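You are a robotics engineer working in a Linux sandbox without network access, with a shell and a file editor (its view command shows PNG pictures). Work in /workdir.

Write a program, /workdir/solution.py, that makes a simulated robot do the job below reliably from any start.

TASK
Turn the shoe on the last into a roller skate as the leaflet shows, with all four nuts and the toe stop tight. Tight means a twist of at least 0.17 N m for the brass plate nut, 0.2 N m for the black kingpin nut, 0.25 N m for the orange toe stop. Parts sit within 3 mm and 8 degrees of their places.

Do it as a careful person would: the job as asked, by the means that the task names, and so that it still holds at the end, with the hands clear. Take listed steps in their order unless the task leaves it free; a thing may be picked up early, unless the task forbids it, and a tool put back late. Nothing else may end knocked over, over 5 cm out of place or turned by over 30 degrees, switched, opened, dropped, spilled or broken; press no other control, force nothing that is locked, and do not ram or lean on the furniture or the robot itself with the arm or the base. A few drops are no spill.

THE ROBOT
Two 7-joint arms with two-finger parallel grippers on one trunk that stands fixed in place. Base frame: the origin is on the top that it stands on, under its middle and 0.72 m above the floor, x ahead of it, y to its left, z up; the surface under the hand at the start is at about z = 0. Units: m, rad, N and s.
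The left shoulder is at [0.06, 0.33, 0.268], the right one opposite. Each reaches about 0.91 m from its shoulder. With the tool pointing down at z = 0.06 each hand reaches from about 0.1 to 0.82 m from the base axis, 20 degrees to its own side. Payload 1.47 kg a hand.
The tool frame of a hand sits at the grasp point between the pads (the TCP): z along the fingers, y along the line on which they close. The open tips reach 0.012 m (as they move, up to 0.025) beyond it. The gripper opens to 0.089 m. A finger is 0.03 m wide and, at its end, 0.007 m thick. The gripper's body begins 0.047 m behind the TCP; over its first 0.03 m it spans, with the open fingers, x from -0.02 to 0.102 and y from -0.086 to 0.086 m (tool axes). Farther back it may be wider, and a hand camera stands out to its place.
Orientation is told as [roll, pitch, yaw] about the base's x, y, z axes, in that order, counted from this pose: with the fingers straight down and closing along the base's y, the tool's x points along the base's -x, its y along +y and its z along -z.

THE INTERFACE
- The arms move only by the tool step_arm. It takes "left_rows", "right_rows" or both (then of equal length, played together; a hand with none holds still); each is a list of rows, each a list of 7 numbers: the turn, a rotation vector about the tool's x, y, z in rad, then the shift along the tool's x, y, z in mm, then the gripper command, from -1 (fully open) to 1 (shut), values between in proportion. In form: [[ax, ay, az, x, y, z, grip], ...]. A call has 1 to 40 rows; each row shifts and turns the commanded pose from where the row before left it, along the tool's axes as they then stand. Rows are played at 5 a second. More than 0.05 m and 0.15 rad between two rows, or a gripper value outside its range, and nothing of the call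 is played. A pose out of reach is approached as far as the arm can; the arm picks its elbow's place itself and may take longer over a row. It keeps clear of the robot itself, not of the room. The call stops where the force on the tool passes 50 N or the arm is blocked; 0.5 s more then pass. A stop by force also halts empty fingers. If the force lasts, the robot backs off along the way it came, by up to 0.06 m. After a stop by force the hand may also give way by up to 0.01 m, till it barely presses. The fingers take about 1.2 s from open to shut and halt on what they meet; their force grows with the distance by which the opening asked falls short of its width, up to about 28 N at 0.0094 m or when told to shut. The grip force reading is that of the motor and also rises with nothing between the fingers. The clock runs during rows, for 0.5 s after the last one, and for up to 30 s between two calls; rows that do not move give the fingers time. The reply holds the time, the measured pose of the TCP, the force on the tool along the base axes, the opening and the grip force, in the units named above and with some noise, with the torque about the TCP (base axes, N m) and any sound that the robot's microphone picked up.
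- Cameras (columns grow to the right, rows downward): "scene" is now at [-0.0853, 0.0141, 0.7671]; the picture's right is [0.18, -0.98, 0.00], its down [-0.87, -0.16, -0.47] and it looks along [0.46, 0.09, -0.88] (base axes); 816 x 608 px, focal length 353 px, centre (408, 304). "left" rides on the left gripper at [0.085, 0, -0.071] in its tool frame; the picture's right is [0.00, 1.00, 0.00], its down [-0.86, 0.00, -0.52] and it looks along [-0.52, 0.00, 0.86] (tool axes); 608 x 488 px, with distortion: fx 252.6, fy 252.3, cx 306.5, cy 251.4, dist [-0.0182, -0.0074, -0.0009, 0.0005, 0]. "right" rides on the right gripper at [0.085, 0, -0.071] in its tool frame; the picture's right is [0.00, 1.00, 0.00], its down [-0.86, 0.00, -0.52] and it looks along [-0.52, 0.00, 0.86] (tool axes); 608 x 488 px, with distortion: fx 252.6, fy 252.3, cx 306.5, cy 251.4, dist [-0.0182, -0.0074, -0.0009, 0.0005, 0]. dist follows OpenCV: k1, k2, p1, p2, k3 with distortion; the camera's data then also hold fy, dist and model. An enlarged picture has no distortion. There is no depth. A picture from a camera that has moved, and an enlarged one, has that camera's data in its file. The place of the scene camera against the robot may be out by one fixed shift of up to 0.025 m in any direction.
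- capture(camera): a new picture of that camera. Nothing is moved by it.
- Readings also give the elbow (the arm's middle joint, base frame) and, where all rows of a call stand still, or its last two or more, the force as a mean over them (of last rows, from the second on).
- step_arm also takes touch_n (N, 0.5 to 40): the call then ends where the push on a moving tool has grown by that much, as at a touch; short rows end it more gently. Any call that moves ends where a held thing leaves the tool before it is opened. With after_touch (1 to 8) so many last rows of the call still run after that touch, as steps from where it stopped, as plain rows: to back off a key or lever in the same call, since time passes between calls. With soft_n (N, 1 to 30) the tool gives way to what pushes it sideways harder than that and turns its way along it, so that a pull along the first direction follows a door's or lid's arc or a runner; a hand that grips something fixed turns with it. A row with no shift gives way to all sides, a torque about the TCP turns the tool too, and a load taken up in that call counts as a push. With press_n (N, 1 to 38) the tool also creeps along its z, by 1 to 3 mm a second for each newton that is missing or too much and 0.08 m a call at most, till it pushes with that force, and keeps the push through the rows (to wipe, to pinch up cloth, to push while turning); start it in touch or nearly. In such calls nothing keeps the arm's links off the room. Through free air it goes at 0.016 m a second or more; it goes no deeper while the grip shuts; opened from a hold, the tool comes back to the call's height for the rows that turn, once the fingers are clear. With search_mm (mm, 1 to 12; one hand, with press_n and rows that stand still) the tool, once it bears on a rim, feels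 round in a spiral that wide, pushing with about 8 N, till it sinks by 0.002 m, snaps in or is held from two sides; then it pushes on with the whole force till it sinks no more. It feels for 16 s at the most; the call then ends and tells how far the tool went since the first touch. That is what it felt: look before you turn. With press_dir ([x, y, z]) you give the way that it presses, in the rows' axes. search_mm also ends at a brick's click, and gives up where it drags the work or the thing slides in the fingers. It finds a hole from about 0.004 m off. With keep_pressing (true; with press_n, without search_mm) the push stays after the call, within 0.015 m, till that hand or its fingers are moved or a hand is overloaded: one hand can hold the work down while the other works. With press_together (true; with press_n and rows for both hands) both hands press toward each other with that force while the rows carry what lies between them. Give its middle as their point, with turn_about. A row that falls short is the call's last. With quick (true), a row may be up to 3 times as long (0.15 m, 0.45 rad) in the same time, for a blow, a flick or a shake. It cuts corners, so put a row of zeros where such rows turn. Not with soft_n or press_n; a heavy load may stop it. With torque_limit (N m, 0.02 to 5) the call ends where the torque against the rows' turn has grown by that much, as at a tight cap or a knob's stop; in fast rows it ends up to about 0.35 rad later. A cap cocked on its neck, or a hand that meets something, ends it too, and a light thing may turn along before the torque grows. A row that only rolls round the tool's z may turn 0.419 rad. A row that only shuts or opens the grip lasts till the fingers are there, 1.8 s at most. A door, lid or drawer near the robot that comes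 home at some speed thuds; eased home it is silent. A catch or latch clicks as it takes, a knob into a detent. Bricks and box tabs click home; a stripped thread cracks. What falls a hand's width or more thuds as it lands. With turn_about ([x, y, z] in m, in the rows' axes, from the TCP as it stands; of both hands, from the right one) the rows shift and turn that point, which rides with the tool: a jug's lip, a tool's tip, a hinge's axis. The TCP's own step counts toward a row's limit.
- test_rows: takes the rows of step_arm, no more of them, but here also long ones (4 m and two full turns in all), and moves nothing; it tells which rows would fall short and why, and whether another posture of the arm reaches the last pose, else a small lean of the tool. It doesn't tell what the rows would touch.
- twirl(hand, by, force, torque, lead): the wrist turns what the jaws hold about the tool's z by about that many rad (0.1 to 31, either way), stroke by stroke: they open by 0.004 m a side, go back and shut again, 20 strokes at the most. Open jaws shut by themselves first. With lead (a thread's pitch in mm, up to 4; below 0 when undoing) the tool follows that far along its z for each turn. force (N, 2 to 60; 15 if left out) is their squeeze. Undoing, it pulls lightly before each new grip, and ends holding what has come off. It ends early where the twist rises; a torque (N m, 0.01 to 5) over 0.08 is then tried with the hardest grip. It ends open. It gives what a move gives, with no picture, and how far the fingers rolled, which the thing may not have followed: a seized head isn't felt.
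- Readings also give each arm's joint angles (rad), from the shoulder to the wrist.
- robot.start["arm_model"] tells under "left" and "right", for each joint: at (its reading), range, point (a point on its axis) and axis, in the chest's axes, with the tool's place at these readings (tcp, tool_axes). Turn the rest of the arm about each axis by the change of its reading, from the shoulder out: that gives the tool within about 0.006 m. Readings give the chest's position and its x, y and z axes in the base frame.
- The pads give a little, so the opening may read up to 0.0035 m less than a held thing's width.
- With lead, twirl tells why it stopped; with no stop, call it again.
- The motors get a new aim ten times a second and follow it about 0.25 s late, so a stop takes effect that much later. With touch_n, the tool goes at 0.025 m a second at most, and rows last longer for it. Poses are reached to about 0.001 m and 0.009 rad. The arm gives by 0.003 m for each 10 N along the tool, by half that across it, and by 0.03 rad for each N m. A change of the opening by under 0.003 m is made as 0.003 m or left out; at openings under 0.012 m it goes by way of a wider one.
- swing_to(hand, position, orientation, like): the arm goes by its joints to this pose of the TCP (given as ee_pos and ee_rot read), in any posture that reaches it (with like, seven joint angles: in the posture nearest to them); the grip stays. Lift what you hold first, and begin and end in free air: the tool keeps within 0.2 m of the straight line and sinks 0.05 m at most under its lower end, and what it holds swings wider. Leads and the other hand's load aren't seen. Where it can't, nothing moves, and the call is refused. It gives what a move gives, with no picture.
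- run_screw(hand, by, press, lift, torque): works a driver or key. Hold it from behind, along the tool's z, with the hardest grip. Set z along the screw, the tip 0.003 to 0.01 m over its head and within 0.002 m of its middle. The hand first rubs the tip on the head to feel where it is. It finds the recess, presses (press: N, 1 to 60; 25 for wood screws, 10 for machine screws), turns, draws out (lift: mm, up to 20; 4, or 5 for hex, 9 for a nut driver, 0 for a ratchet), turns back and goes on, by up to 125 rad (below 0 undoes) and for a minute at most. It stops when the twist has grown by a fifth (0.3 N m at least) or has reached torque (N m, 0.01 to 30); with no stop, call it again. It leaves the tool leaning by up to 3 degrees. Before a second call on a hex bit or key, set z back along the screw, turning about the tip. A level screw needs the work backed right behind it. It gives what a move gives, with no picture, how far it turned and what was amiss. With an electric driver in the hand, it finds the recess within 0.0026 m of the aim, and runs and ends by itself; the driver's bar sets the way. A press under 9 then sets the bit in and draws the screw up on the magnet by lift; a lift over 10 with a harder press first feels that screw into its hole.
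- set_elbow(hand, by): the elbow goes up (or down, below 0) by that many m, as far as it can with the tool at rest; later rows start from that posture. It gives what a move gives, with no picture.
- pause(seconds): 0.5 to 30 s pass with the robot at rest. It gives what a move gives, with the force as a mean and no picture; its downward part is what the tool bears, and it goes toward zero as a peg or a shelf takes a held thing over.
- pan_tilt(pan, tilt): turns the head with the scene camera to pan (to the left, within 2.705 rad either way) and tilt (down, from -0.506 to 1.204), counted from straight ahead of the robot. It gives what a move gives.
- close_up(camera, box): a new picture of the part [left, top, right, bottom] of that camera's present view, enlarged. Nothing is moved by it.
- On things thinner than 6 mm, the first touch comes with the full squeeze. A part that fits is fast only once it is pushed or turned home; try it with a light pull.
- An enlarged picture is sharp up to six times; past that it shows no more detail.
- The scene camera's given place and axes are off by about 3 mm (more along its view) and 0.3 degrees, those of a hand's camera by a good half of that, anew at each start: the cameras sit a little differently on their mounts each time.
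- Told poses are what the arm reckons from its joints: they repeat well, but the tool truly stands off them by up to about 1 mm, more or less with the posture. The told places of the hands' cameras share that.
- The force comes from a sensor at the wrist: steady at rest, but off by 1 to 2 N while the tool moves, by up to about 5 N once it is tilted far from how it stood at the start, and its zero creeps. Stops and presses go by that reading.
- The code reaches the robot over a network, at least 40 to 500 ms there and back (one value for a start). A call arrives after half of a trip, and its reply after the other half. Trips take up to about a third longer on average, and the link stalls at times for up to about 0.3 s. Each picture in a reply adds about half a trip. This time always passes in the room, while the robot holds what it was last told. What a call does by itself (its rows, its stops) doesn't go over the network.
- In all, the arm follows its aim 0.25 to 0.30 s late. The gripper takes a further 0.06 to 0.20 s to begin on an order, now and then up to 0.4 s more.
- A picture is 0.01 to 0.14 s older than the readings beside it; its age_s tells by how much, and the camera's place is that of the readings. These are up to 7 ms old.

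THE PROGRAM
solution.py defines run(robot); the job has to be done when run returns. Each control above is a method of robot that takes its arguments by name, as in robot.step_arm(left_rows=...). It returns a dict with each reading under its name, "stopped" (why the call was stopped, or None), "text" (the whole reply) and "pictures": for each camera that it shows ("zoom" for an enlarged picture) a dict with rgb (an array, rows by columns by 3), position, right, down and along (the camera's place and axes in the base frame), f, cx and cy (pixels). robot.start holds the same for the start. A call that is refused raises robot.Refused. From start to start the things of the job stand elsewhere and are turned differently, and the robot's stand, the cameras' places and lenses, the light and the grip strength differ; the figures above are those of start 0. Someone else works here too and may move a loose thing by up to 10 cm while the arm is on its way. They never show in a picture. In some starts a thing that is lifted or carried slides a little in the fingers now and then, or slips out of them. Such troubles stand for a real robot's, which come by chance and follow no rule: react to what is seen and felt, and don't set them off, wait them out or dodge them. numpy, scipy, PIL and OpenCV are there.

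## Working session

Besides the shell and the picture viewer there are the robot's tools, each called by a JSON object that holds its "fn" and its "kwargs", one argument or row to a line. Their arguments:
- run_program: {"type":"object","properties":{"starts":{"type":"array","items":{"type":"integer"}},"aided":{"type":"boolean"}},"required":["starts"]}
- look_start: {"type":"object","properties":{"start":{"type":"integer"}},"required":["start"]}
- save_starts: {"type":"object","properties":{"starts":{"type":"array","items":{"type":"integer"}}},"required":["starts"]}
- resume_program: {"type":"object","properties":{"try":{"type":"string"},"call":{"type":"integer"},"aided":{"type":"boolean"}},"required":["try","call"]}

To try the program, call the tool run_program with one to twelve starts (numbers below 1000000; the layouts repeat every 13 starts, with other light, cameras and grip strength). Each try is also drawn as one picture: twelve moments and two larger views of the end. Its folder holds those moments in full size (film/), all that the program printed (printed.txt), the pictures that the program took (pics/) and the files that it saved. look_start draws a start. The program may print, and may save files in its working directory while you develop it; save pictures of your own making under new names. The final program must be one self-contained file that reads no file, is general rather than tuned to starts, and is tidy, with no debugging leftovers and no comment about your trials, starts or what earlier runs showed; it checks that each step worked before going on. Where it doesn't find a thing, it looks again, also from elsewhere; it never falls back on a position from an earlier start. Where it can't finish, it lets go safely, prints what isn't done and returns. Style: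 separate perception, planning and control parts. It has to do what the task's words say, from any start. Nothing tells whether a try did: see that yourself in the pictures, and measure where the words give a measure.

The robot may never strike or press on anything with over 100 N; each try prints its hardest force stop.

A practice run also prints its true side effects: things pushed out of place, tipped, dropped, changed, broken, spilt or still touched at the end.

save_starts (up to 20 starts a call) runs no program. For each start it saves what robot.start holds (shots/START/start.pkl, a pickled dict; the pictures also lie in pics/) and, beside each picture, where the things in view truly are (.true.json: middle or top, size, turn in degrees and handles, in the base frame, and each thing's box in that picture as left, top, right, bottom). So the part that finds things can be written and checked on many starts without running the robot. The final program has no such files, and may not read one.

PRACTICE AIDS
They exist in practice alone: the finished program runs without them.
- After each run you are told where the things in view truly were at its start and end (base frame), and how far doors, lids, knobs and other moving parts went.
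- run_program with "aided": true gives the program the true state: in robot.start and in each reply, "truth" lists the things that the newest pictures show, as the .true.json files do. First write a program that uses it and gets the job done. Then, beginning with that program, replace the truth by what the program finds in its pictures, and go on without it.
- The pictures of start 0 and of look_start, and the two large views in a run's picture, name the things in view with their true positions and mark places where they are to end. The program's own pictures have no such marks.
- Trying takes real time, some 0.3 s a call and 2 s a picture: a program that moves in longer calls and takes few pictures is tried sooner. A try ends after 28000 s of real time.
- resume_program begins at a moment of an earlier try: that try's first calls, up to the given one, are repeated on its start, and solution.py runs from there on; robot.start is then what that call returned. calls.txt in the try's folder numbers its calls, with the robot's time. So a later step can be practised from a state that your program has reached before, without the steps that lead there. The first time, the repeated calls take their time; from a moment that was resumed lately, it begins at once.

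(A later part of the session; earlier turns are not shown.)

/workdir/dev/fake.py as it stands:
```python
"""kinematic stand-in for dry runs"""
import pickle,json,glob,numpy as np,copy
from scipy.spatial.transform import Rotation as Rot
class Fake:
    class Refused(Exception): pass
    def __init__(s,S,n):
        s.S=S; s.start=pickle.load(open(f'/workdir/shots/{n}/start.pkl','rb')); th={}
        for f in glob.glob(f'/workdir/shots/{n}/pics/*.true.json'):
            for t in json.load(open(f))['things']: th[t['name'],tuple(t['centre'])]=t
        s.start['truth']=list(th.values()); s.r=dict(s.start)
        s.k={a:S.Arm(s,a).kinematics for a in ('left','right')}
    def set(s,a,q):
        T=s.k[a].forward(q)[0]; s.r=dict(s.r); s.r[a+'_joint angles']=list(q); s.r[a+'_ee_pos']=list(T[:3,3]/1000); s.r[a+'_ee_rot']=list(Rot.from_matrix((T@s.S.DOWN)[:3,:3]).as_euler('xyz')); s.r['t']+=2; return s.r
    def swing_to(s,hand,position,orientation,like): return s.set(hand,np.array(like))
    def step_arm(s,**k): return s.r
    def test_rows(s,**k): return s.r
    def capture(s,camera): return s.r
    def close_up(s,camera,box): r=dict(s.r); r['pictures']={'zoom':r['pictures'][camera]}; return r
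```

```bash
cd /workdir; cat src/f_arm.py src/g_looking.py; cat dev/debug.py dev/x_drop.py dev/build.sh
```

```text
# =================================================================================================
# Control: the arms
# =================================================================================================

class Arm:
    """Moves one arm and reads it, in mm and in poses."""

    def __init__(self, robot, side):
        self.robot, self.side, self.reply = robot, side, robot.start
        chest = shift(*(1000 * np.array(robot.start["chest position"])))
        chest[:3, :3] = np.array(robot.start["chest axes"]).T
        self.kinematics = Kinematics(robot.start["arm_model"][side], chest)
        self.parking, self.parked = parking(self.kinematics), parked_shape(self.kinematics)
        self.aim = self.tool                    # the commanded pose
        self.opening = self.width               # the commanded opening
        self.load = None                        # what it holds, in the tool's frame
        self.shoe = None                        # where the shoe stands by this arm's reckoning
        self.camera_error = np.zeros(3)         # in the tool's frame
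        self.tint = 1.0
        self.lens, self.lens_tool = Picture(robot.start["pictures"][side]), self.tool

    def read(self, name):
        return np.array(self.reply[f"{self.side}_{name}"], float)

    @property
    def tool(self):
        pose = shift(*(1000 * self.read("ee_pos")))
        pose[:3, :3] = Rotation.from_euler("xyz", self.read("ee_rot")).as_matrix()
        return pose @ DOWN

    @property
    def joints(self):
        return self.read("joint angles")

    @property
    def width(self):
        return 1000 * float(self.read("grip_width"))

    @property
    def roll(self):
        """The wrist's angle, counted the way that tightens."""
        return self.kinematics.sense * self.joints[6]

    def picture(self, screens=(), place=None, reach=None):
        """A picture of the hand's camera: all that it sees, or enlarged around a place."""
        if place is None:
            data = self.robot.capture(camera=self.side)["pictures"][self.side]
        else:
            corners = place + reach * np.r_[np.eye(3), -np.eye(3)]
            pixels = self.lens.project(carry(self.lens_tool @ inverse(self.tool), corners))
            size = self.lens.size
            half = size / 2 * np.clip((np.ptp(pixels, axis=0) / size).max(), 0.17, 1)
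            middle = np.clip((pixels.min(0) + pixels.max(0)) / 2, half, size - half)
            box = [int(value) for value in (*(middle - half), *(middle + half))]
            data = self.robot.close_up(camera=self.side, box=box)["pictures"]["zoom"]
        hand = hand_shape(round(self.width), round(self.width)), self.tool
        return Picture(data, self.tool[:3, :3] @ self.camera_error, self.tint, [hand, *screens])

    def check_load(self):
        if self.load is not None and self.width < self.load.width - 5:
            part, self.load = self.load.part, None
            raise Trouble(f"the {part.name} left the fingers")

    def row(self, change=np.eye(4)):
        grip = np.clip(1 - 2 * self.opening / WIDEST_OPENING, -1, 1)
        return [float(value) for value in (*rotation_vector(change), *change[:3, 3], grip)]

    def rows_to(self, goal, step=35.0, turning=0.13):
        """Rows for a straight move from the commanded pose."""
        vector = rotation_vector(inverse(self.aim) @ goal)
        count = max(1, int(np.ceil(max(gap_between(self.aim, goal)[0] / step, length(vector) / turning))))
        poses = [moved_to(self.aim @ spin(share * vector), self.aim[:3, 3] + share * (goal - self.aim)[:3, 3])
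                 for share in np.linspace(0, 1, count + 1)]
        return [self.row(inverse(a) @ b) for a, b in zip(poses, poses[1:])]

    def play(self, rows, **options):
        """Plays rows and returns why they were stopped, or None."""
        for first in range(0, len(rows), 40):
            batch = rows[first:first + 40]
            self.reply = self.robot.step_arm(**{f"{self.side}_rows": batch}, **options)
            for row in batch:
                self.aim = self.aim @ shift(*row[3:6]) @ spin(row[:3])
            if self.reply["stopped"] or "press_n" in options:
                self.aim = self.tool
            self.check_load()
            if self.reply["stopped"]:
                return self.reply["stopped"]
        return None

    def move(self, goal, step=35.0, **options):
        return self.play(self.rows_to(goal, step), **options)

    def can_reach(self, goal):
        return "fall short" not in self.robot.test_rows(**{f"{self.side}_rows": self.rows_to(goal)})["text"]

    def settle(self, goal, within=0.7):
        """Moves to a pose and takes out what the arm's friction leaves of the way."""
        stopped = self.move(goal, 10, touch_n=7)
        for _ in range(3):
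            error = (goal - self.tool)[:3, 3]
            if stopped or length(np.cross(error, goal[:3, 2])) < within:
                break
            stopped = self.move(shift(*(0.7 * error)) @ self.aim, touch_n=7)
        return stopped

    def grip(self, opening):
        if abs(opening - self.opening) > 0.5:
            self.opening = opening
            self.play([self.row()])

    def let_go(self, play=RELEASE):
        load, self.load = self.load, None
        self.grip(load.width + play)

    def swing(self, joints):
        """Goes to a posture by the joints; False if the robot will not, or takes another one."""
        goal = self.kinematics.forward(joints)[0]
        orientation = Rotation.from_matrix((goal @ DOWN)[:3, :3]).as_euler("xyz")
        try:
            self.reply = self.robot.swing_to(hand=self.side, position=(place_of(goal) / 1000).tolist(),
                                             orientation=orientation.tolist(), like=joints.tolist())
        except self.robot.Refused:
            self.kinematics.refused.append(joints)
            return False
        self.aim = self.tool if self.reply["stopped"] else goal
        self.check_load()
        if self.reply["stopped"]:
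            raise Trouble(f"the {self.side} arm was stopped on its way")
        if np.abs(self.joints - joints).max() > 0.7:
            self.move(shift(z=max(TRAVEL_HEIGHT + 100 - self.aim[2, 3], 0)) @ self.aim, 25)
            return False
        return True

    def go(self, room, posture):
        """Goes to a posture by a clear route; False if there is none that the robot will take."""
        for refusals in range(3):
            ways = routes(room, self.joints, posture, hand_boxes(self.width, self.load))
            route = next(itertools.islice(ways, refusals, None), None)
            if route is None or all(self.swing(via) for via in route):
                return route is not None
        return False


class Bench:
    """The two arms, of which one works while the other stands aside, and the scene before them."""

    def __init__(self, robot):
        self.robot = robot
        self.arms = [Arm(robot, side) for side in ("left", "right")]
        self.arm = None
        self.scene = Scene(find_shoe(robot), [arm.kinematics.shoulder for arm in self.arms])
        self.dismissed = []                 # places that looked like a part and were none
        self.vain_searches = 0

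    def room(self, arm=None, without=None):
        arm = arm or self.arm
        solids = self.scene.solids([thing for thing in self.scene.loose if thing is not without])
        return Room(arm.kinematics, self.scene.ground, [*solids, (self.other(arm).parked, np.eye(4))])

    def park(self, arm):
        if travel_time(arm.joints, arm.parking) > 0.2 and not arm.go(self.room(arm), arm.parking):
            raise Trouble(f"the {arm.side} arm finds no way out")

    def use(self, arm):
        if arm is not self.arm:
            self.park(self.other(arm))
            self.arm = arm
            self.scene.shoe = self.scene.shoe if arm.shoe is None else arm.shoe

    def other(self, arm):
        return self.arms[arm is self.arms[0]]

    def arm_for(self, place):
        return min(self.arms, key=lambda arm: abs(place[1] - arm.kinematics.shoulder[1]) - 150 * (arm is self.arm))

    def view(self, target, height):
        """Brings the camera above a target; False if it cannot get there."""
        room, arm = self.room(), self.arm
        postures = viewpoints(room, arm.joints, target, height, hand_boxes(arm.width, arm.load))
        return any(arm.go(room, posture) for posture in itertools.islice(postures, 8))

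    def close_up(self, place, part):
        """An enlarged picture of a part at a place."""
        large = [thing for thing in self.scene.loose if thing.part in LARGE and length(thing.place - place) > 25]
        return self.arm.picture(self.scene.solids(large), place, part.size + 22)


# =================================================================================================
# Control: looking
# =================================================================================================

TABLE_MIDDLE = np.array([300.0, 0.0, 0.0])
SEATED = 2.5                # a part that is less high above its seat counts as on it
PLAINLY = 0.55              # the quality of a sighting that leaves no doubt


def find_shoe(robot):
    """The shoe's rough pose, from the first pictures or else by turning the head."""
    def pictures():
        yield from (robot.start["pictures"][camera] for camera in ("left", "right", "scene"))
        for pan, tilt in itertools.product((0.0, 0.5, -0.5), (1.15, 0.85)):
            robot.pan_tilt(pan=pan, tilt=tilt)
            yield robot.capture(camera="scene")["pictures"]["scene"]

    for data in pictures():
        fit = find_sole(Picture(data), TABLE_MIDDLE, 220)
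        if fit.quality > 0.6:
            return fit.pose
    raise Trouble("the shoe is not to be seen")


def views_around(bench, tool, yaws):
    """Takes the tool to a pose in the skate's frame, turned by each of some yaws; yields at each."""
    arm, room = bench.arm, bench.room()
    postures = [room.reach(bench.scene.skate @ tool @ turn(Z, yaw) @ DOWN) for yaw in yaws]
    postures = sorted((posture for posture in postures if posture is not None), key=lambda posture: posture[6])
    if postures and abs(postures[-1][6] - arm.joints[6]) < abs(postures[0][6] - arm.joints[6]):
        postures.reverse()
    yield from (posture for posture in postures if arm.go(room, posture))


def measure_shoe(bench, arm):
    """Finds the studs from four sides, which also tells how the camera sits on the hand."""
    scene = bench.scene
    bench.use(arm)
    for first_yaw in (0, 30, 60):
        if not bench.view(place_of(scene.shoe), 240 + first_yaw):
            continue
        arm.tint = 1.0
        picture = arm.picture(scene.solids([]))
        tint = board_tint(picture, scene.ground)
        arm.tint = 1.0 if tint is None else tint
        picture.screens = picture.screens[:1]
        sole = find_sole(picture, place_of(scene.shoe), 45)
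        if sole.quality > 0.5 and bench.other(arm).shoe is None:
            scene.shoe = sole.pose
        sightings = []
        for _ in views_around(bench, shift(z=75), range(first_yaw, 360, 90)):
            studs = find_studs(arm.picture([], carry(scene.shoe, 9 * Z), 40), scene.shoe)
            if studs.quality > 0.45:
                sightings.append((arm.tool, studs.pose))
        if len(sightings) >= 3:
            shoe, camera_error, disagreement = calibrate(sightings)
            if disagreement < 1.3:
                scene.shoe = arm.shoe = shoe
                arm.camera_error = camera_error
                return
    raise Trouble(f"the {arm.side} camera does not make out the studs")


def measure_plate(bench):
    """Finds the plate on the sole: its holes have play, and the shoe can creep over the board."""
    scene = bench.scene
    for yaws, reach in (((90, 270), 0), ((60, 240), 20), ((120, 300), 60)):
        others = [(seat.part.shape, scene.place_for(seat)) for seat in scene.fitted[1:]]
        pictures = [bench.arm.picture(others) for _ in views_around(bench, shift(22, 0, 110 + reach), yaws)]
        start = scene.skate
        if reach and pictures:
            poses = [start @ turn(Z, yaw) for yaw in np.arange(-reach / 2, reach / 2 + 1, 2)]
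            start = search_shape(PLATE.shape, poses, pictures[-1], reach, 1.2)[0].pose
        fit = fit_shape(PLATE.shape, start, pictures, (2.5, 2.5, 0.5, 0.3, 0.3, 2), 2.5)
        if fit.quality > 0.4:
            plate = inverse(scene.shoe) @ fit.pose
            scene.plate = shift(*plate[:2, 3]) @ turn(Z, heading_of(plate))
            return
    raise Trouble("the plate is not to be seen on the sole")


def inspect(bench, parts, rough, earlier=()):
    """Takes an enlarged picture of a place; returns which of some parts lies there, and the picture."""
    picture = bench.close_up(place_of(rough), max(parts, key=lambda part: part.size))
    return identify(parts, rough, [*earlier, picture], bench.scene.ground), picture


def recheck(bench, thing, earlier=()):
    """Takes an enlarged picture of a loose thing, corrects or forgets it, and returns the picture."""
    scene = bench.scene
    parts = [part for part in RINGS if scene.wanted(part)] if thing.part in RINGS else [thing.part]
    found, picture = inspect(bench, parts, thing.rough, earlier)
    if found is not None and found.part is thing.part:
        thing.correct(found)
    else:
        scene.loose.remove(thing)
        if found is not None:
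            scene.add(found)
    return picture


def look_round(bench, least=0.11, thorough=False):
    """Takes a picture and brings what is known of the loose parts in it up to date.

    A thorough look takes in the sole as well, and trusts no earlier sighting.
    """
    scene = bench.scene
    picture = bench.arm.picture(scene.solids([]))
    fixed = list(picture.screens)
    views = [view(picture, scene.ground) for view in ((ground_view, sole_view) if thorough else (ground_view,))]

    def plain(place, radius):
        points = place + radius * np.array([X, Y, -X, -Y])
        return in_range(picture, place) and picture.shows(points).all()

    def matches(thing, rough):
        return length(picture.onto_level(thing.place, rough[2, 3]) - place_of(rough)) < 8 + thing.part.size / 4

    for kinds in (*([part] for part in LARGE), RINGS):
        parts = [part for part in kinds if scene.wanted(part)]
        if not parts:
            continue
        if kinds is RINGS:
            picture.screens += [(thing.part.shape, thing.pose) for thing in scene.loose if thing.part in LARGE]
        hints = [rough for view in views
                 for rough in (find_spots(view, least) if kinds is RINGS else find_patches(parts[0], view))]
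        for thing in list(scene.loose):
            if thing in scene.loose and thing.part in parts and plain(thing.place, 0.6 * thing.part.size):
                if thorough or not any(matches(thing, rough) for rough in hints):
                    recheck(bench, thing)
        for rough in hints:
            place = place_of(rough)
            known = any(matches(thing, rough) for thing in scene.loose if thing.part in parts)
            if not known and plain(place, 4) and all(length(place - other) > 9 for other in bench.dismissed):
                found, _ = inspect(bench, parts, rough)
                if found is not None:
                    scene.add(found)
                if found not in scene.loose:
                    bench.dismissed.append(place)
    picture.screens = fixed
    return picture


def search(bench, parts):
    """Looks over the board, then over the sole and the table too, till all of some parts are found."""
    scene = bench.scene
    for margin, height, least in ((0, 330, 0.11), (100, 260, 0.07), (60, 200, 0.04)):
        bench.dismissed = []
        xs, ys = (spaced(low - margin, high + margin, 30) for low, high in (BOARD_X, BOARD_Y))
        on_sole = [(x, y, 9) for x in spaced(-120, 150, 20) for y in (-32, 32) if margin]
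        unseen = carry(scene.shoe, [(x, y, FLOOR + 9) for x in xs for y in ys] + on_sole)
        unseen = unseen[~SHOE.holds(carry(inverse(scene.shoe), unseen)) & ~scene.trunk.holds(unseen)]
        for _ in range(18):
            if not any(scene.missing(part) for part in parts):
                return
            if len(unseen):
                crowd = (length(unseen[:, None] - unseen) < 0.4 * height).sum(1)
                handy = [1 if bench.arm_for(place) is bench.arm else 0.2 for place in unseen]
                target = unseen[np.argmax(crowd * handy / (300 + length(unseen - place_of(bench.arm.tool))))]
                bench.use(bench.arm_for(target))
                if bench.view(target, height):
                    picture = look_round(bench, least, thorough=margin > 0)
                    seen = in_range(picture, unseen) & picture.shows(unseen)
                    unseen = unseen[~(seen & (np.abs(unseen[:, 2] - target[2]) < 50))]
                unseen = unseen[length(unseen - target) > 45]


def examine(bench, thing, earlier=()):
    """Makes sure of a loose thing by an enlarged picture, and returns the picture."""
    picture = recheck(bench, thing, earlier) if thing in bench.scene.loose else None
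    if thing not in bench.scene.loose:
        raise Trouble(f"the {thing.part.name} is no longer where it was seen")
    return picture


def look_at_load(bench):
    arm = bench.arm
    picture = arm.picture([], carry(arm.tool, arm.load.place), arm.load.part.size + 14)
    arm.load = find_in_hand(arm.load, arm.tool, picture)


def look_at_pin(bench, seat):
    """How far above its seat the part seems to be on its pin, and how well it is seen there."""
    place, height, quality = bench.scene.place_for(seat), 0.0, 0.0
    at_hand = [None] if length((place_of(bench.arm.tool) - place_of(place))[:2]) < 30 else []
    for _ in itertools.chain(at_hand, views_around(bench, shift(seat.pose[0, 3], 0, 125), (0, 180))):
        found = find_on_pin(seat, place, bench.close_up(place_of(place) + seat.entry / 3 * Z, seat.part))
        if found.quality > quality:
            height, quality = found.place[2] - place[2, 3], found.quality
        if height < SEATED and quality > PLAINLY:
            break
    return height, quality


# ---------------------------------------------------------------- DEV ONLY
import builtins, time, traceback
np.set_printoptions(precision=1, suppress=True, linewidth=200)
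LOG = open('log.txt', 'w'); STATE = dict(t=0, n=0, truth=[], bench=None)
def log(*a): builtins.print(f"[{STATE['n']} {STATE['t']:.0f}]", *a, file=LOG, flush=True)
def print(*a):
    log('##', *a)
    if 'done' != str(a[0])[-4:]: builtins.print(f"{STATE['t']:.0f}", *a)
TRUE_NAMES = {'brass nut':'brass plate nut','red cushion':'red truck cushion','white cushion':'white truck cushion','retainer':'cushion retainer','black nut':'black kingpin nut','green spacer':'green toe spacer','toe stop':'orange toe stop','truck':'skate truck','plate':'blue skate plate'}
def true_of(part, pose):
    c = carry(pose, (22.5, 0, 28.5) if part is PLATE else (5, 0, 0) if part is TRUCK else (0, 0, 0))
    ts = [t for t in STATE['truth'] if t['name'] == TRUE_NAMES[part.name]]
    if not ts: return ''
    t = min(ts, key=lambda t: length(1000 * np.array(t['centre']) - c))
    return f"ERR {c - 1000 * np.array(t['centre'])} true tilt {t['tilt']} yaw {t['yaw']}"
def brief(th): return 'None' if th is None else f"{th.part.name} {th.place} tilt {tilt_of(th.pose):.0f} hd {heading_of(th.pose):.0f} q {th.quality:.2f} {true_of(th.part, th.pose)}"
class Proxy:
    def __init__(s, r): s.r = r; s.start = r.start; s.Refused = r.Refused
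    def __getattr__(s, name):
        f = getattr(s.r, name)
        def call(**k):
            STATE['n'] += 1
            try: r = f(**k)
            except s.Refused as e: log('  .', name, 'REFUSED', str(e)[:200]); raise
            if r.get('truth'): STATE['truth'] = r['truth']
            if 't' in r and r['t'] is not None: STATE['t'] = float(r['t'])
            if name in ('step_arm', 'swing_to'):
                side = k.get('hand') or ('left' if 'left_rows' in k else 'right')
                o = {a: (np.round(b, 2) if a != 'press_dir' else '') for a, b in k.items() if a in ('touch_n', 'press_n', 'torque_limit')}
                extra = [l[:170] for l in r['text'].split('\n') if not l.startswith(('left', 'right', 't:', 'chest', 'head', 'stopped', 'truth')) and l.strip()]
                log('  .', name[:5], side[0], len(k.get(side + '_rows', [])), ' '.join(f'{a[:3]}{b}' for a, b in o.items()), 1000 * np.array(r[side + '_ee_pos']), np.degrees(r[side + '_ee_rot']).round(), 'F', np.array(r[side + '_ft_force']), 'Tz', r[side + '_wrist_torque'][2], 'w', round(1000 * r[side + '_grip_width'], 1), 'j7', round(r[side + '_joint angles'][6], 2), (r['stopped'] or '')[:90].replace('stopped in row', 'STOP').replace('the force on the tool changed by as much as was asked', 'touch'), *extra)
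            elif name == 'test_rows':
                if 'every row is in reach' not in r['text']: log('  . test', r['text'][:250])
            else: log('  .', name, k.get('box', ''))
            return r
        return call
def spy(name, show):
    f = globals()[name]
    def g(*a, **k):
        t = time.process_time(); r = f(*a, **k); log(name, show(r, *a), f'cpu {time.process_time() - t:.1f}'); return r
    globals()[name] = g
def rel(a, b):
    d = inverse(a) @ b; return f"{d[:3, 3]} {np.degrees(rotation_vector(d))}"
spy('identify', lambda r, parts, rough, pics, g: f"{len(parts)} at {place_of(rough)} x{len(pics)} -> {brief(r)}")
spy('find_sole', lambda r, *a: f"{place_of(r.pose)} {heading_of(r.pose):.1f} q {r.quality:.2f}")
spy('find_studs', lambda r, *a: f"{place_of(r.pose)} {heading_of(r.pose):.1f} q {r.quality:.2f}")
spy('calibrate', lambda r, *a: f"{place_of(r[0])} {heading_of(r[0]):.2f} cam {r[1]} dis {r[2]:.2f}")
spy('find_in_hand', lambda r, load, tool, p: f"{r.part.name} was {load.place} now {r.place} change {rel(load.pose, r.pose)} q {r.quality:.2f} {true_of(r.part, tool @ r.pose)}")
spy('find_on_pin', lambda r, seat, place, p: f"{seat.name} {rel(place, r.pose)} q {r.quality:.2f} {true_of(r.part, r.pose)}")
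spy('best_grasp', lambda r, room, th, *a: f"{'L' if room.arm.shoulder[1] > 0 else 'R'} {th.part.name} " + ('None' if r is None else f"c {r.cost:.1f} at {place_of(r.tool)} tilt {tilt_of(r.tool @ DOWN):.0f} lean {tilt_of(inverse(r.load.pose) @ DOWN):.0f} held {r.load.place} op {r.opening:.0f}"))
spy('measure_plate', lambda r, b: f"{place_of(b.scene.plate)} {heading_of(b.scene.plate):.2f}")
spy('search', lambda r, b, parts: f"{len(b.scene.loose)} known; missing {[p.name for p in (*LARGE, *RINGS) if b.scene.missing(p)]}")
spy('lower', lambda r, arm, seat, tool: f"{seat.name} off {place_of(arm.tool) - place_of(tool)}")
spy('look_at_pin', lambda r, b, seat: f'{seat.name} h {r[0]:.1f} q {r[1]:.2f}')
_run = run
def run(robot):
    try: _run(Proxy(robot))
    except Exception: log(traceback.format_exc()); builtins.print(traceback.format_exc()[-900:])
    builtins.print('end', STATE['t'], 'cpu', round(time.process_time()))

# DEV ONLY: forced drops
DROP = dict(rng=None, done=set(), count=0)
_bring_over = bring_over
def bring_over(bench, seat):
    arm = bench.arm
    if DROP['rng'] is None: DROP['rng'] = np.random.default_rng(int(abs(np.sum(bench.robot.start['pictures']['scene']['rgb'], dtype=np.int64)) % 100000))
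    rng = DROP['rng']
    chance = {PLATE: 0.4, TRUCK: 0.4, TOE_STOP: 0.5}.get(seat.part, 0.22)
    if seat not in DROP['done']:
        DROP['done'].add(seat)
        room = bench.room()
        first = next(seatings(room, seat, bench.scene.place_for(seat), arm.load, arm.joints), None)
        if rng.random() < chance and first is not None and DROP['count'] < 5:
            DROP['count'] += 1
            route = next(routes(room, arm.joints, first[1], hand_boxes(arm.width, arm.load)), None)
            if route is not None:
                u = rng.uniform(0, 1.1) * len(route); k = int(u)
                for via in route[:k]: arm.swing(via)
                if k < len(route): arm.swing(arm.joints + (u - k) * (route[k] - arm.joints))
                load, arm.load = arm.load, None
                log('## FORCED DROP', seat.name, place_of(arm.tool @ load.pose))
                arm.grip(load.width + 14); arm.grip(0); arm.load = load
                arm.check_load(); log('## (it stayed)')
    return _bring_over(bench, seat)
#!/bin/bash
# build.sh [extra files...]: solution.py = src/* (+ dev extras)
cd /workdir; cat src/*.py "$@" > solution.py; python3 -m pyflakes solution.py 2>/dev/null; python3 -c "import ast;ast.parse(open('solution.py').read())"; wc -l solution.py
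```

```bash
cd /workdir; ls runs | tail -15; ls runs/018_start54; grep -v '\]   \. ' runs/018_start54/log.txt | cut -c1-190 | head -120
```

```text
017_start48
017_start50
017_start51
018_start52
018_start53
018_start54
018_start55
018_start56
018_start57
018_start58
018_start59
018_start60
018_start61
018_start63
018_start64
calls.txt
film
film.png
log.txt
pics
printed.txt
solution.py
[0 0] find_sole [267.3  42.6 151. ] 90.6 q 0.70 cpu 0.3
[3 6] find_sole [269.1  34.3 151. ] 90.0 q 0.62 cpu 0.2
[5 8] find_studs [265.9  33.5 154.1] 89.9 q 0.68 cpu 0.1
[7 11] find_studs [265.9  35.2 154.3] 89.9 q 0.69 cpu 0.1
[9 14] find_studs [267.4  34.8 153.9] 89.9 q 0.70 cpu 0.1
[11 17] find_studs [267.2  33.5 154.1] 89.9 q 0.63 cpu 0.1
[11 17] calibrate [266.6  34.3 151. ] 89.90 cam [-0.8  0.6  3.1] dis 0.21 cpu 0.0
[15 26] find_sole [265.1  30.7 151. ] 89.1 q 0.59 cpu 0.2
[17 28] find_studs [266.2  35.  148.3] 90.0 q 0.74 cpu 0.1
[19 32] find_studs [266.9  33.9 148.5] 89.9 q 0.64 cpu 0.1
[21 35] find_studs [267.5  34.6 148. ] 90.1 q 0.73 cpu 0.1
[23 38] find_studs [267.   35.8 148.5] 89.9 q 0.74 cpu 0.1
[23 38] calibrate [266.9  34.8 151. ] 89.98 cam [-0.8 -0.1 -2.7] dis 0.33 cpu 0.0
[27 42] identify 6 at [240.9 396.8  20. ] x1 -> red cushion [240.1 396.1  17. ] tilt 0 hd 0 q 0.97 ERR [0.1 0.1 0. ] true tilt 0 yaw 64.0 cpu 0.2
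[28 42] identify 6 at [204.9 292.8  20. ] x1 -> red cushion [202.9 292.3  17. ] tilt 0 hd 0 q 0.96 ERR [-0.1  0.3  0. ] true tilt 0 yaw 139.0 cpu 0.2
[29 42] identify 6 at [382.9 232.8  20. ] x1 -> black nut [384.7 230.1  17.3] tilt 0 hd 0 q 0.93 ERR [-0.3  0.1  0.3] true tilt 0 yaw 37.0 cpu 0.3
[30 42] identify 6 at [414.9 106.8  20. ] x1 -> black nut [415.1 112.2  23.4] tilt 88 hd 18 q 0.36 ERR [  30.1 -117.8    6.4] true tilt 0 yaw 37.0 cpu 0.5
[31 42] identify 6 at [458.9 280.8  20. ] x1 -> white cushion [458.6 281.1  17. ] tilt 0 hd 0 q 0.87 ERR [-0.4  0.1  0. ] true tilt 0 yaw 137.0 cpu 0.5
[32 42] identify 6 at [332.9 368.8  20. ] x1 -> white cushion [331.7 369.3  17. ] tilt 0 hd 0 q 1.02 ERR [-0.3  0.3  0. ] true tilt 0 yaw 19.0 cpu 0.5
[33 42] identify 6 at [430.9 406.8  20. ] x1 -> None cpu 0.5
[34 42] identify 6 at [436.9 348.8  20. ] x1 -> black nut [441.8 348.9  17.3] tilt 0 hd 0 q 0.89 ERR [-0.2 -0.1  0.3] true tilt 0 yaw -121.0 cpu 0.5
[35 42] identify 6 at [286.9 368.8  20. ] x1 -> retainer [287.  369.1  21. ] tilt 0 hd 0 q 0.70 ERR [0.  0.1 0. ] true tilt 0 yaw 90.0 cpu 0.5
[36 42] identify 6 at [420.9  80.8  20. ] x1 -> None cpu 0.0
[37 42] identify 6 at [418.9 154.8  20. ] x1 -> None cpu 0.5
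[38 42] identify 6 at [290.9 424.8  20. ] x1 -> retainer [286.9 431.1  21. ] tilt 0 hd 0 q 0.69 ERR [-0.1  0.1  0. ] true tilt 0 yaw 90.0 cpu 0.7
[41 55] identify 1 at [410.9  34.8  20. ] x1 -> plate [412.1  31.6  21.3] tilt 0 hd 90 q 0.79 ERR [0.2 1.  0.9] true tilt 0 yaw 90.0 cpu 0.9
[42 55] identify 1 at [ 256.9 -179.2   20. ] x1 -> truck [ 272.2 -173.9   37.9] tilt 2 hd -90 q 0.68 ERR [ 0.1  2.1 -0.2] true tilt 0 yaw 90.0 cpu 2.1
[43 55] identify 1 at [ 284.9 -361.2   20. ] x1 -> truck [ 298.1 -351.8   38. ] tilt 38 hd -89 q 0.67 ERR [0.1 3.3 0.8] true tilt 38 yaw 91.0 cpu 2.2
[44 55] identify 6 at [ 188.9 -125.2   20. ] x1 -> green spacer [ 184.6 -125.1   16. ] tilt 0 hd 0 q 0.83 ERR [0.6 1.9 0. ] true tilt 0 yaw 84.0 cpu 0.3
[45 55] identify 6 at [ 342.9 -325.2   20. ] x1 -> None cpu 0.9
[46 55] identify 6 at [ 308.9 -339.2   20. ] x1 -> None cpu 0.6
[47 55] identify 6 at [ 188.9 -149.2   20. ] x1 -> None cpu 0.9
[50 68] identify 6 at [ 298.9 -197.2   20. ] x1 -> None cpu 0.7
[53 74] identify 6 at [358.9 482.8  20. ] x1 -> brass nut [358.  483.6  10.7] tilt 95 hd -98 q 0.61 ERR [-6.  -0.4  0.7] true tilt 90 yaw 179.0 cpu 0.3
[57 82] identify 1 at [ 360.6 -175.8   20. ] x1 -> None cpu 2.2
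[58 82] identify 6 at [ 414.6 -343.8   20. ] x1 -> None cpu 0.6
[61 88] identify 1 at [ 394.6 -359.8   20. ] x1 -> None cpu 2.4
[62 88] identify 6 at [ 408.6 -355.8   20. ] x1 -> None cpu 0.0
[63 88] identify 6 at [ 284.6 -341.8   20. ] x1 -> None cpu 0.6
[64 88] identify 6 at [ 252.6 -195.8   20. ] x1 -> None cpu 0.7
[65 88] identify 6 at [386.6  60.2  20. ] x1 -> None cpu 0.7
[66 88] identify 6 at [ 228.6 -349.8   20. ] x1 -> None cpu 0.9
[67 88] identify 6 at [386.6  40.2  20. ] x1 -> None cpu 1.0
[70 100] identify 1 at [ 362.6 -185.8   20. ] x1 -> None cpu 2.2
[71 100] identify 6 at [ 316.6 -147.8   20. ] x1 -> None cpu 0.6
[72 100] identify 6 at [ 288.6 -165.8   20. ] x1 -> None cpu 0.3
[77 111] identify 6 at [ 452.6 -361.8   20. ] x1 -> None cpu 0.8
[78 111] identify 6 at [ 424.6 -359.8   20. ] x1 -> None cpu 0.0
[81 116] identify 1 at [ 298.1 -351.8   38. ] x1 -> truck [ 297.3 -354.6   38.1] tilt 38 hd -89 q 0.64 ERR [-0.6  0.5  1. ] true tilt 38 yaw 91.0 cpu 2.0
[82 116] identify 1 at [ 396.6 -357.8   20. ] x1 -> None cpu 2.3
[83 116] identify 6 at [ 408.6 -357.8   20. ] x1 -> None cpu 0.0
[84 116] identify 6 at [ 230.6 -353.8   20. ] x1 -> None cpu 0.5
[85 116] identify 6 at [ 394.6 -383.8   20. ] x1 -> None cpu 0.3
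[88 127] identify 1 at [ 272.2 -173.9   37.9] x1 -> truck [ 271.8 -175.9   37.9] tilt 1 hd -90 q 0.65 ERR [-0.2  0.1 -0.2] true tilt 0 yaw 90.0 cpu 2.1
[89 127] identify 6 at [ 184.6 -125.1   16. ] x1 -> green spacer [ 183.6 -126.9   16. ] tilt 0 hd 0 q 0.64 ERR [-0.4  0.1  0. ] true tilt 0 yaw 84.0 cpu 0.2
[90 127] identify 6 at [ 298.6 -201.8   20. ] x1 -> None cpu 0.3
[91 127] identify 6 at [160.6 -79.8  20. ] x1 -> None cpu 0.3
[92 127] identify 6 at [ 184.6 -151.8   20. ] x1 -> None cpu 0.5
[93 127] identify 6 at [220.6 -89.7 160. ] x1 -> None cpu 0.8
[96 137] identify 6 at [ 183.6 -126.9   16. ] x1 -> green spacer [ 183.4 -126.3   16. ] tilt 0 hd 0 q 0.70 ERR [-0.6  0.7  0. ] true tilt 0 yaw 84.0 cpu 0.3
[97 137] identify 6 at [ 294.6 -215.8   20. ] x1 -> None cpu 0.6
[98 137] identify 6 at [ 196.6 -193.8   20. ] x1 -> None cpu 0.6
[99 137] identify 6 at [ 250.6 -207.8   20. ] x1 -> None cpu 0.9
[100 137] identify 6 at [230.6 -79.7 160. ] x1 -> None cpu 0.2
[101 137] identify 6 at [296.6 -79.7 160. ] x1 -> None cpu 0.3
[102 137] identify 6 at [266.6 -95.7 160. ] x1 -> None cpu 0.6
[103 137] identify 6 at [222.6  22.3 160. ] x1 -> None cpu 0.9
[106 148] identify 6 at [ 64.6 -15.8  20. ] x1 -> None cpu 0.3
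[107 148] identify 6 at [160.6 110.2  20. ] x1 -> None cpu 0.2
[111 157] identify 6 at [240.1 396.1  17. ] x1 -> red cushion [241.2 396.8  17. ] tilt 0 hd 0 q 0.90 ERR [1.2 0.8 0. ] true tilt 0 yaw 64.0 cpu 0.2
[112 157] identify 6 at [202.9 292.3  17. ] x1 -> red cushion [204.3 293.1  17. ] tilt 0 hd 0 q 0.89 ERR [1.3 1.1 0. ] true tilt 0 yaw 139.0 cpu 0.2
[113 157] identify 6 at [384.7 230.1  17.3] x1 -> black nut [385.4 231.   17.3] tilt 0 hd 0 q 0.60 ERR [0.4 1.  0.3] true tilt 0 yaw 37.0 cpu 0.3
[114 157] identify 6 at [458.6 281.1  17. ] x1 -> white cushion [459.5 281.9  17. ] tilt 0 hd 0 q 0.96 ERR [0.5 0.9 0. ] true tilt 0 yaw 137.0 cpu 0.5
[115 157] identify 6 at [331.7 369.3  17. ] x1 -> white cushion [332.9 369.8  17. ] tilt 0 hd 0 q 0.80 ERR [0.9 0.8 0. ] true tilt 0 yaw 19.0 cpu 0.6
[116 157] identify 6 at [441.8 348.9  17.3] x1 -> black nut [442.8 350.2  17.3] tilt 0 hd 0 q 0.98 ERR [0.8 1.2 0.3] true tilt 0 yaw -121.0 cpu 0.3
[117 157] identify 6 at [287.  369.1  21. ] x1 -> retainer [287.7 370.2  21. ] tilt 0 hd 0 q 0.59 ERR [0.7 1.2 0. ] true tilt 0 yaw 90.0 cpu 0.6
[118 157] identify 6 at [286.9 431.1  21. ] x1 -> retainer [287.7 432.2  21. ] tilt 0 hd 0 q 0.63 ERR [0.7 1.2 0. ] true tilt 0 yaw 90.0 cpu 0.3
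[119 157] identify 6 at [430.9 404.8  20. ] x1 -> brass nut [431.9 407.   17. ] tilt 0 hd 0 q 1.09 ERR [0.9 1.  0. ] true tilt 0 yaw -152.0 cpu 0.3
[122 168] identify 6 at [241.2 396.8  17. ] x1 -> red cushion [239.7 396.4  17. ] tilt 0 hd 0 q 0.89 ERR [-0.3  0.4  0. ] true tilt 0 yaw 64.0 cpu 0.3
[123 168] identify 6 at [204.3 293.1  17. ] x1 -> red cushion [202.6 292.6  17. ] tilt 0 hd 0 q 0.91 ERR [-0.4  0.6  0. ] true tilt 0 yaw 139.0 cpu 0.3
[124 168] identify 6 at [332.9 369.8  17. ] x1 -> white cushion [331.2 369.7  17. ] tilt 0 hd 0 q 0.79 ERR [-0.8  0.7  0. ] true tilt 0 yaw 19.0 cpu 0.8
[125 168] identify 6 at [287.7 370.2  21. ] x1 -> retainer [286.6 369.2  21. ] tilt 0 hd 0 q 0.84 ERR [-0.4  0.2  0. ] true tilt 0 yaw 90.0 cpu 0.6
[126 168] identify 6 at [287.7 432.2  21. ] x1 -> retainer [286.7 431.2  21. ] tilt 0 hd 0 q 0.80 ERR [-0.3  0.2  0. ] true tilt 0 yaw 90.0 cpu 0.6
[127 168] identify 6 at [358.  483.6  10.7] x1 -> brass nut [363.7 480.4  10.7] tilt 86 hd -11 q 0.46 ERR [-0.3 -3.6  0.7] true tilt 90 yaw 179.0 cpu 0.2
[128 168] identify 6 at [ 66.9 578.8  20. ] x1 -> None cpu 0.2
[131 177] identify 6 at [442.8 350.2  17.3] x1 -> black nut [441.7 349.8  17.3] tilt 0 hd 0 q 1.05 ERR [-0.3  0.8  0.3] true tilt 0 yaw -121.0 cpu 0.2
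[132 177] identify 6 at [363.7 480.4  10.7] x1 -> brass nut [365.  484.2  10.7] tilt 94 hd -85 q 0.64 ERR [1.  0.2 0.7] true tilt 90 yaw 179.0 cpu 0.4
[133 177] identify 6 at [431.9 407.   17. ] x1 -> brass nut [430.8 406.9  17. ] tilt 0 hd 0 q 1.10 ERR [-0.2  0.9  0. ] true tilt 0 yaw -152.0 cpu 0.2
[134 177] identify 6 at [300.9 576.8  20. ] x1 -> None cpu 0.0
[135 177] identify 6 at [296.9 478.8  20. ] x1 -> None cpu 0.6
[138 184] identify 6 at [385.4 231.   17.3] x1 -> black nut [385.8 231.2  17.3] tilt 0 hd 0 q 1.08 ERR [0.8 1.2 0.3] true tilt 0 yaw 37.0 cpu 0.3
[141 188] identify 6 at [239.7 396.4  17. ] x1 -> red cushion [241.9 396.6  17. ] tilt 0 hd 0 q 0.90 ERR [ 1.9  0.6 -0. ] true tilt 0 yaw 64.0 cpu 0.3
[142 188] identify 6 at [202.6 292.6  17. ] x1 -> red cushion [204.8 292.9  17. ] tilt 0 hd 0 q 0.94 ERR [ 1.8  0.9 -0. ] true tilt 0 yaw 139.0 cpu 0.4
[143 188] identify 6 at [385.8 231.2  17.3] x1 -> black nut [386.8 230.9  17.3] tilt 0 hd 0 q 1.03 ERR [1.8 0.9 0.3] true tilt 0 yaw 37.0 cpu 0.7
[144 188] identify 6 at [459.5 281.9  17. ] x1 -> white cushion [460.9 281.9  17. ] tilt 0 hd 0 q 0.79 ERR [ 1.9  0.9 -0. ] true tilt 0 yaw 137.0 cpu 1.0
[145 188] identify 6 at [331.2 369.7  17. ] x1 -> white cushion [333.9 369.7  17. ] tilt 0 hd 0 q 0.73 ERR [1.9 0.7 0. ] true tilt 0 yaw 19.0 cpu 0.9
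[146 188] identify 6 at [441.7 349.8  17.3] x1 -> black nut [444.3 350.2  17.3] tilt 0 hd 0 q 1.12 ERR [2.3 1.2 0.3] true tilt 0 yaw -121.0 cpu 0.3
[147 188] identify 6 at [286.6 369.2  21. ] x1 -> retainer [288.8 369.9  21. ] tilt 0 hd 0 q 0.62 ERR [1.8 0.9 0. ] true tilt 0 yaw 90.0 cpu 0.6
[148 188] identify 6 at [286.7 431.2  21. ] x1 -> retainer [288.9 432.   21. ] tilt 0 hd 0 q 0.50 ERR [1.9 1.  0. ] true tilt 0 yaw 90.0 cpu 0.6
[149 188] identify 6 at [448.9 372.8  20. ] x1 -> None cpu 0.6
[150 188] identify 6 at [288.9 420.8  20. ] x1 -> retainer [289.  431.8  21. ] tilt 0 hd 0 q 0.50 ERR [2.  0.8 0. ] true tilt 0 yaw 90.0 cpu 1.1
[151 188] identify 6 at [276.9 362.8  20. ] x1 -> retainer [288.9 369.9  21. ] tilt 0 hd 0 q 0.62 ERR [1.9 0.9 0. ] true tilt 0 yaw 90.0 cpu 1.2
[152 188] identify 6 at [228.9  96.8 160. ] x1 -> None cpu 0.8
[155 204] identify 6 at [204.8 292.9  17. ] x1 -> red cushion [203.9 292.5  17. ] tilt 0 hd 0 q 0.85 ERR [0.9 0.5 0. ] true tilt 0 yaw 139.0 cpu 0.3
[158 210] identify 6 at [386.8 230.9  17.3] x1 -> black nut [385.  231.3  17.3] tilt 0 hd 0 q 0.88 ERR [0.  1.3 0.3] true tilt 0 yaw 37.0 cpu 0.3
[159 210] identify 6 at [460.9 281.9  17. ] x1 -> white cushion [459.1 282.1  17. ] tilt 0 hd 0 q 0.87 ERR [0.1 1.1 0. ] true tilt 0 yaw 137.0 cpu 0.7
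[160 210] identify 6 at [336.9   2.8  20. ] x1 -> None cpu 0.5
[161 210] identify 6 at [334.9 118.8  20. ] x1 -> None cpu 0.5
[164 218] identify 6 at [241.9 396.6  17. ] x1 -> red cushion [240.4 395.7  17. ] tilt 0 hd 0 q 0.96 ERR [ 0.4 -0.3  0. ] true tilt 0 yaw 64.0 cpu 0.3
[165 218] identify 6 at [288.8 369.9  21. ] x1 -> retainer [287.6 368.2  21. ] tilt 0 hd 0 q 0.88 ERR [ 0.6 -0.8  0. ] true tilt 0 yaw 90.0 cpu 0.5
[166 218] identify 6 at [365.  484.2  10.7] x1 -> brass nut [364.9 483.7  10.4] tilt 91 hd -86 q 0.88 ERR [ 0.9 -0.3  0.4] true tilt 90 yaw 179.0 cpu 0.3
[167 218] identify 6 at [289.  431.8  21. ] x1 -> retainer [287.5 430.5  21. ] tilt 0 hd 0 q 0.86 ERR [ 0.5 -0.5  0. ] true tilt 0 yaw 90.0 cpu 0.5
[168 218] identify 6 at [282.9 574.8  20. ] x1 -> None cpu 0.7
[169 218] identify 6 at [192.9 576.8  20. ] x1 -> None cpu 0.2
[170 218] identify 6 at [176.9 576.8  20. ] x1 -> None cpu 0.5
[171 218] identify 6 at [208.9 576.8  20. ] x1 -> None cpu 0.5
[172 218] identify 6 at [234.9 576.8  20. ] x1 -> None cpu 0.7
[175 228] identify 6 at [240.4 395.7  17. ] x1 -> red cushion [240.7 396.4  17. ] tilt 0 hd 0 q 0.87 ERR [ 0.7  0.4 -0. ] true tilt 0 yaw 64.0 cpu 0.2
[176 228] identify 6 at [333.9 369.7  17. ] x1 -> white cushion [332.6 369.3  17. ] tilt 0 hd 0 q 0.87 ERR [0.6 0.3 0. ] true tilt 0 yaw 19.0 cpu 0.7
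[177 228] identify 6 at [287.6 368.2  21. ] x1 -> retainer [287.8 369.2  21. ] tilt 0 hd 0 q 0.88 ERR [0.8 0.2 0. ] true tilt 0 yaw 90.0 cpu 0.5
```

```bash
cd /workdir; cat dev/runs.py dev/data.py | head -120
```

```text
"""offline access to the pictures of logged runs"""
from data import *
import re
np.set_printoptions(precision=1,suppress=True,linewidth=190)
from fake import Fake
_A={s:S.Arm(Fake(S,0),s) for s in ('left','right')}
def vec(s): return np.array([float(x) for x in s.split()])
def parse(run):
    """list of picture records, each with the identify lines that followed it"""
    n=int(run.split('start')[1]); d=f'/workdir/runs/{run}'
    fs=sorted((f for f in glob.glob(d+'/pics/*.png') if not f.split('/')[-1].startswith('000')),key=lambda f:int(f.split('/')[-1].split('_')[0]))
    recs=[]; side=None; tool={}; w={'left':89,'right':89}; cam={'left':np.zeros(3),'right':np.zeros(3)}; done=0
    for line in open(d+'/log.txt'):
        m=re.match(r'\[(\d+) (\d+)\]\s+(.*)',line)
        if not m: continue
        c,t,rest=int(m[1]),int(m[2]),m[3]
        k=re.match(r'\. (swing|step_) ([lr]) \d+ [^\[]*\[([^\]]*)\] \[([^\]]*)\].* w ([\d.]+)',rest)
        if k:
            side={'l':'left','r':'right'}[k[2]]; T=S.shift(*vec(k[3])); T[:3,:3]=S.Rotation.from_euler('xyz',vec(k[4]),degrees=True).as_matrix(); tool[side]=T@S.DOWN; w[side]=float(k[5])
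        elif rest.startswith(('. capture','. close_up')):
            recs.append(dict(call=c,t=t,side=side,tool=tool.get(side),w=w[side] if side else 89,cam=cam[side].copy() if side else 0,wide='capture' in rest,ids=[],run=run,n=n,done=done))
        elif rest.startswith('calibrate'): cam[side]=vec(re.search(r'cam \[([^\]]*)\]',rest)[1])
        elif rest.startswith(('identify','find_')) and recs: recs[-1]['ids'].append(rest)
        elif rest.endswith(': done'): done+=1
    # pictures also come with moves; keep those of the same kind in order
    zs=[f for f in fs if 'zoom' in f]; k=0
    for r in recs:
        if not r['wide']: r['file']=zs[k]; k+=1
    assert k==len(zs),(k,len(zs))
    ws=[f for f in fs if 'zoom' not in f]; k=0
    for r in recs:
        if r['wide']: r['file']=ws[k]; k+=1
    assert k==len(ws),(k,len(ws))
    tints={}
    for r in recs:
        if r['wide'] and r['side'] and r['side'] not in tints:
            r['tint']=1.0; t=S.board_tint(picture(r),S.Ground(shoe_of(n))); tints[r['side']]=1.0 if t is None else t
        r['tint']=tints.get(r['side'],1.0)
    return recs
def picture(r,more=()):
    w=round(r['w']); sc=S.Scene(shoe_of(r['n']),[a.kinematics.shoulder for a in _A.values()])
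    return S.Picture(raw(r['file']),r['tool'][:3,:3]@r['cam'],r['tint'],[(S.hand_shape(w,w),r['tool']),*sc.solids([]),*more])
"""offline access to the data set"""
import glob,json,cv2,numpy as np,types,sys,time,pickle,os
def load_src():
    S=types.ModuleType('S'); sys.modules['S']=S
    for f in sorted(glob.glob(os.environ.get('SRC','/workdir/src')+'/*.py')): exec(compile(open(f).read(),f,'exec'),S.__dict__)
    return S
S=load_src()
def raw(f):
    d=json.load(open(f[:-4]+'.json')); d['rgb']=cv2.imread(f)[...,::-1].copy(); return d
STARTS=[13,14,15,16,17,18,19,20,21,22,24,25]
def entries(n):
    m=json.load(open(f'/workdir/runs/013_start{n}/meta.json'))
    fs=sorted(f for f in glob.glob(f'/workdir/runs/013_start{n}/pics/*.png') if not f.split('/')[-1].startswith('000'))
    assert len(fs)==len(m)
    for e,f in zip(m,fs): e['file']=f; e['tool']=np.array(e['tool']); e['start']=n
    return m
CAL=pickle.load(open('/workdir/dev/cal.pkl','rb')) if os.path.exists('/workdir/dev/cal.pkl') else {}
TINT={}
def tint(n,side):
    if (n,side) not in TINT: TINT[n,side]=1.0; TINT[n,side]=S.board_tint(pic([e for e in entries(n) if e['side']==side and e['tag']=='shoe'][0]),S.Ground(shoe_of(n)))
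    return TINT[n,side]
def pic(e,cal=True,screens=True):
    if e['cam']=='scene': return S.Picture(raw(e['file']))
    err=CAL.get((e['start'],e['side']),{'e':np.zeros(3)})['e'] if cal else np.zeros(3)
    w=round(e['w'])
    return S.Picture(raw(e['file']),e['tool'][:3,:3]@err,tint(e['start'],e['side']),[(S.hand_shape(w,w),e['tool'])]+([] if e['tag']=='studs' else [(S.SHOE,shoe_of(e['start']))]) if screens else [])
def draw(p,things,crop=None,size=400,col=(0,0,255)):
    im=np.clip(p.rgb[...,::-1],0,255).astype(np.uint8).copy()
    uv=[p.project(S.carry(T,p.edges_of(sh,T)[0])) for sh,T in things]
    al=np.concatenate(uv) if uv else np.zeros((0,2))
    if crop and len(al):
        c=(al.min(0)+al.max(0))/2; h=(al.max(0)-al.min(0)).max()/2*crop
        k=size/(2*h); M=np.array([[k,0,size/2-k*c[0]],[0,k,size/2-k*c[1]]]); im=cv2.warpAffine(im,M,(size,size),flags=cv2.INTER_CUBIC); al=al@M[:,:2].T+M[:,2]
    for u in al: cv2.circle(im,(int(u[0]*8),int(u[1]*8)),7,col,-1,cv2.LINE_AA,3)
    return im
def sheet(ims,cols,out='/workdir/dev/m1.png',labels=None):
    H=max(i.shape[0] for i in ims);W=max(i.shape[1] for i in ims); rows=(len(ims)+cols-1)//cols
    M=np.zeros((rows*H,cols*W,3),np.uint8)
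    for k,i in enumerate(ims):
        M[k//cols*H:k//cols*H+i.shape[0],k%cols*W:k%cols*W+i.shape[1]]=i
        if labels: cv2.putText(M,labels[k],(k%cols*W+3,k//cols*H+14),0,0.45,(255,0,255),1,cv2.LINE_AA)
    cv2.imwrite(out,M)
def shoe_of(n): return S.shift(267,34-(50 if n%13==11 else 0),151)@S.turn(S.Z,90)
NAMES={'brass plate nut':'BRASS','red truck cushion':'RED','white truck cushion':'WHITE','cushion retainer':'RETAINER','black kingpin nut':'BLACK','green toe spacer':'GREEN','orange toe stop':'TOE_STOP','skate truck':'TRUCK','blue skate plate':'PLATE'}
def groups(n):
    """per part: (truth, wide entry, zoom entries)"""
    out=[]
    for e in entries(n):
        if e['tag'] in NAMES:
            if e['cam']!='zoom': out.append([None,e,[]])
            else: out[-1][2].append(e)
    for g in out:
        e=g[2][0]; p=pic(e)
        c=[t for t in e['truth'] if t['name']==e['tag']]
        if c: g[0]=min(c,key=lambda t:np.linalg.norm(p.project(np.array(t['centre'])*1000)-p.size/2))
    return [g for g in out if g[0] is not None and np.linalg.norm(pic(g[2][0]).project(np.array(g[0]['centre'])*1000)-(304,244))<200]
```

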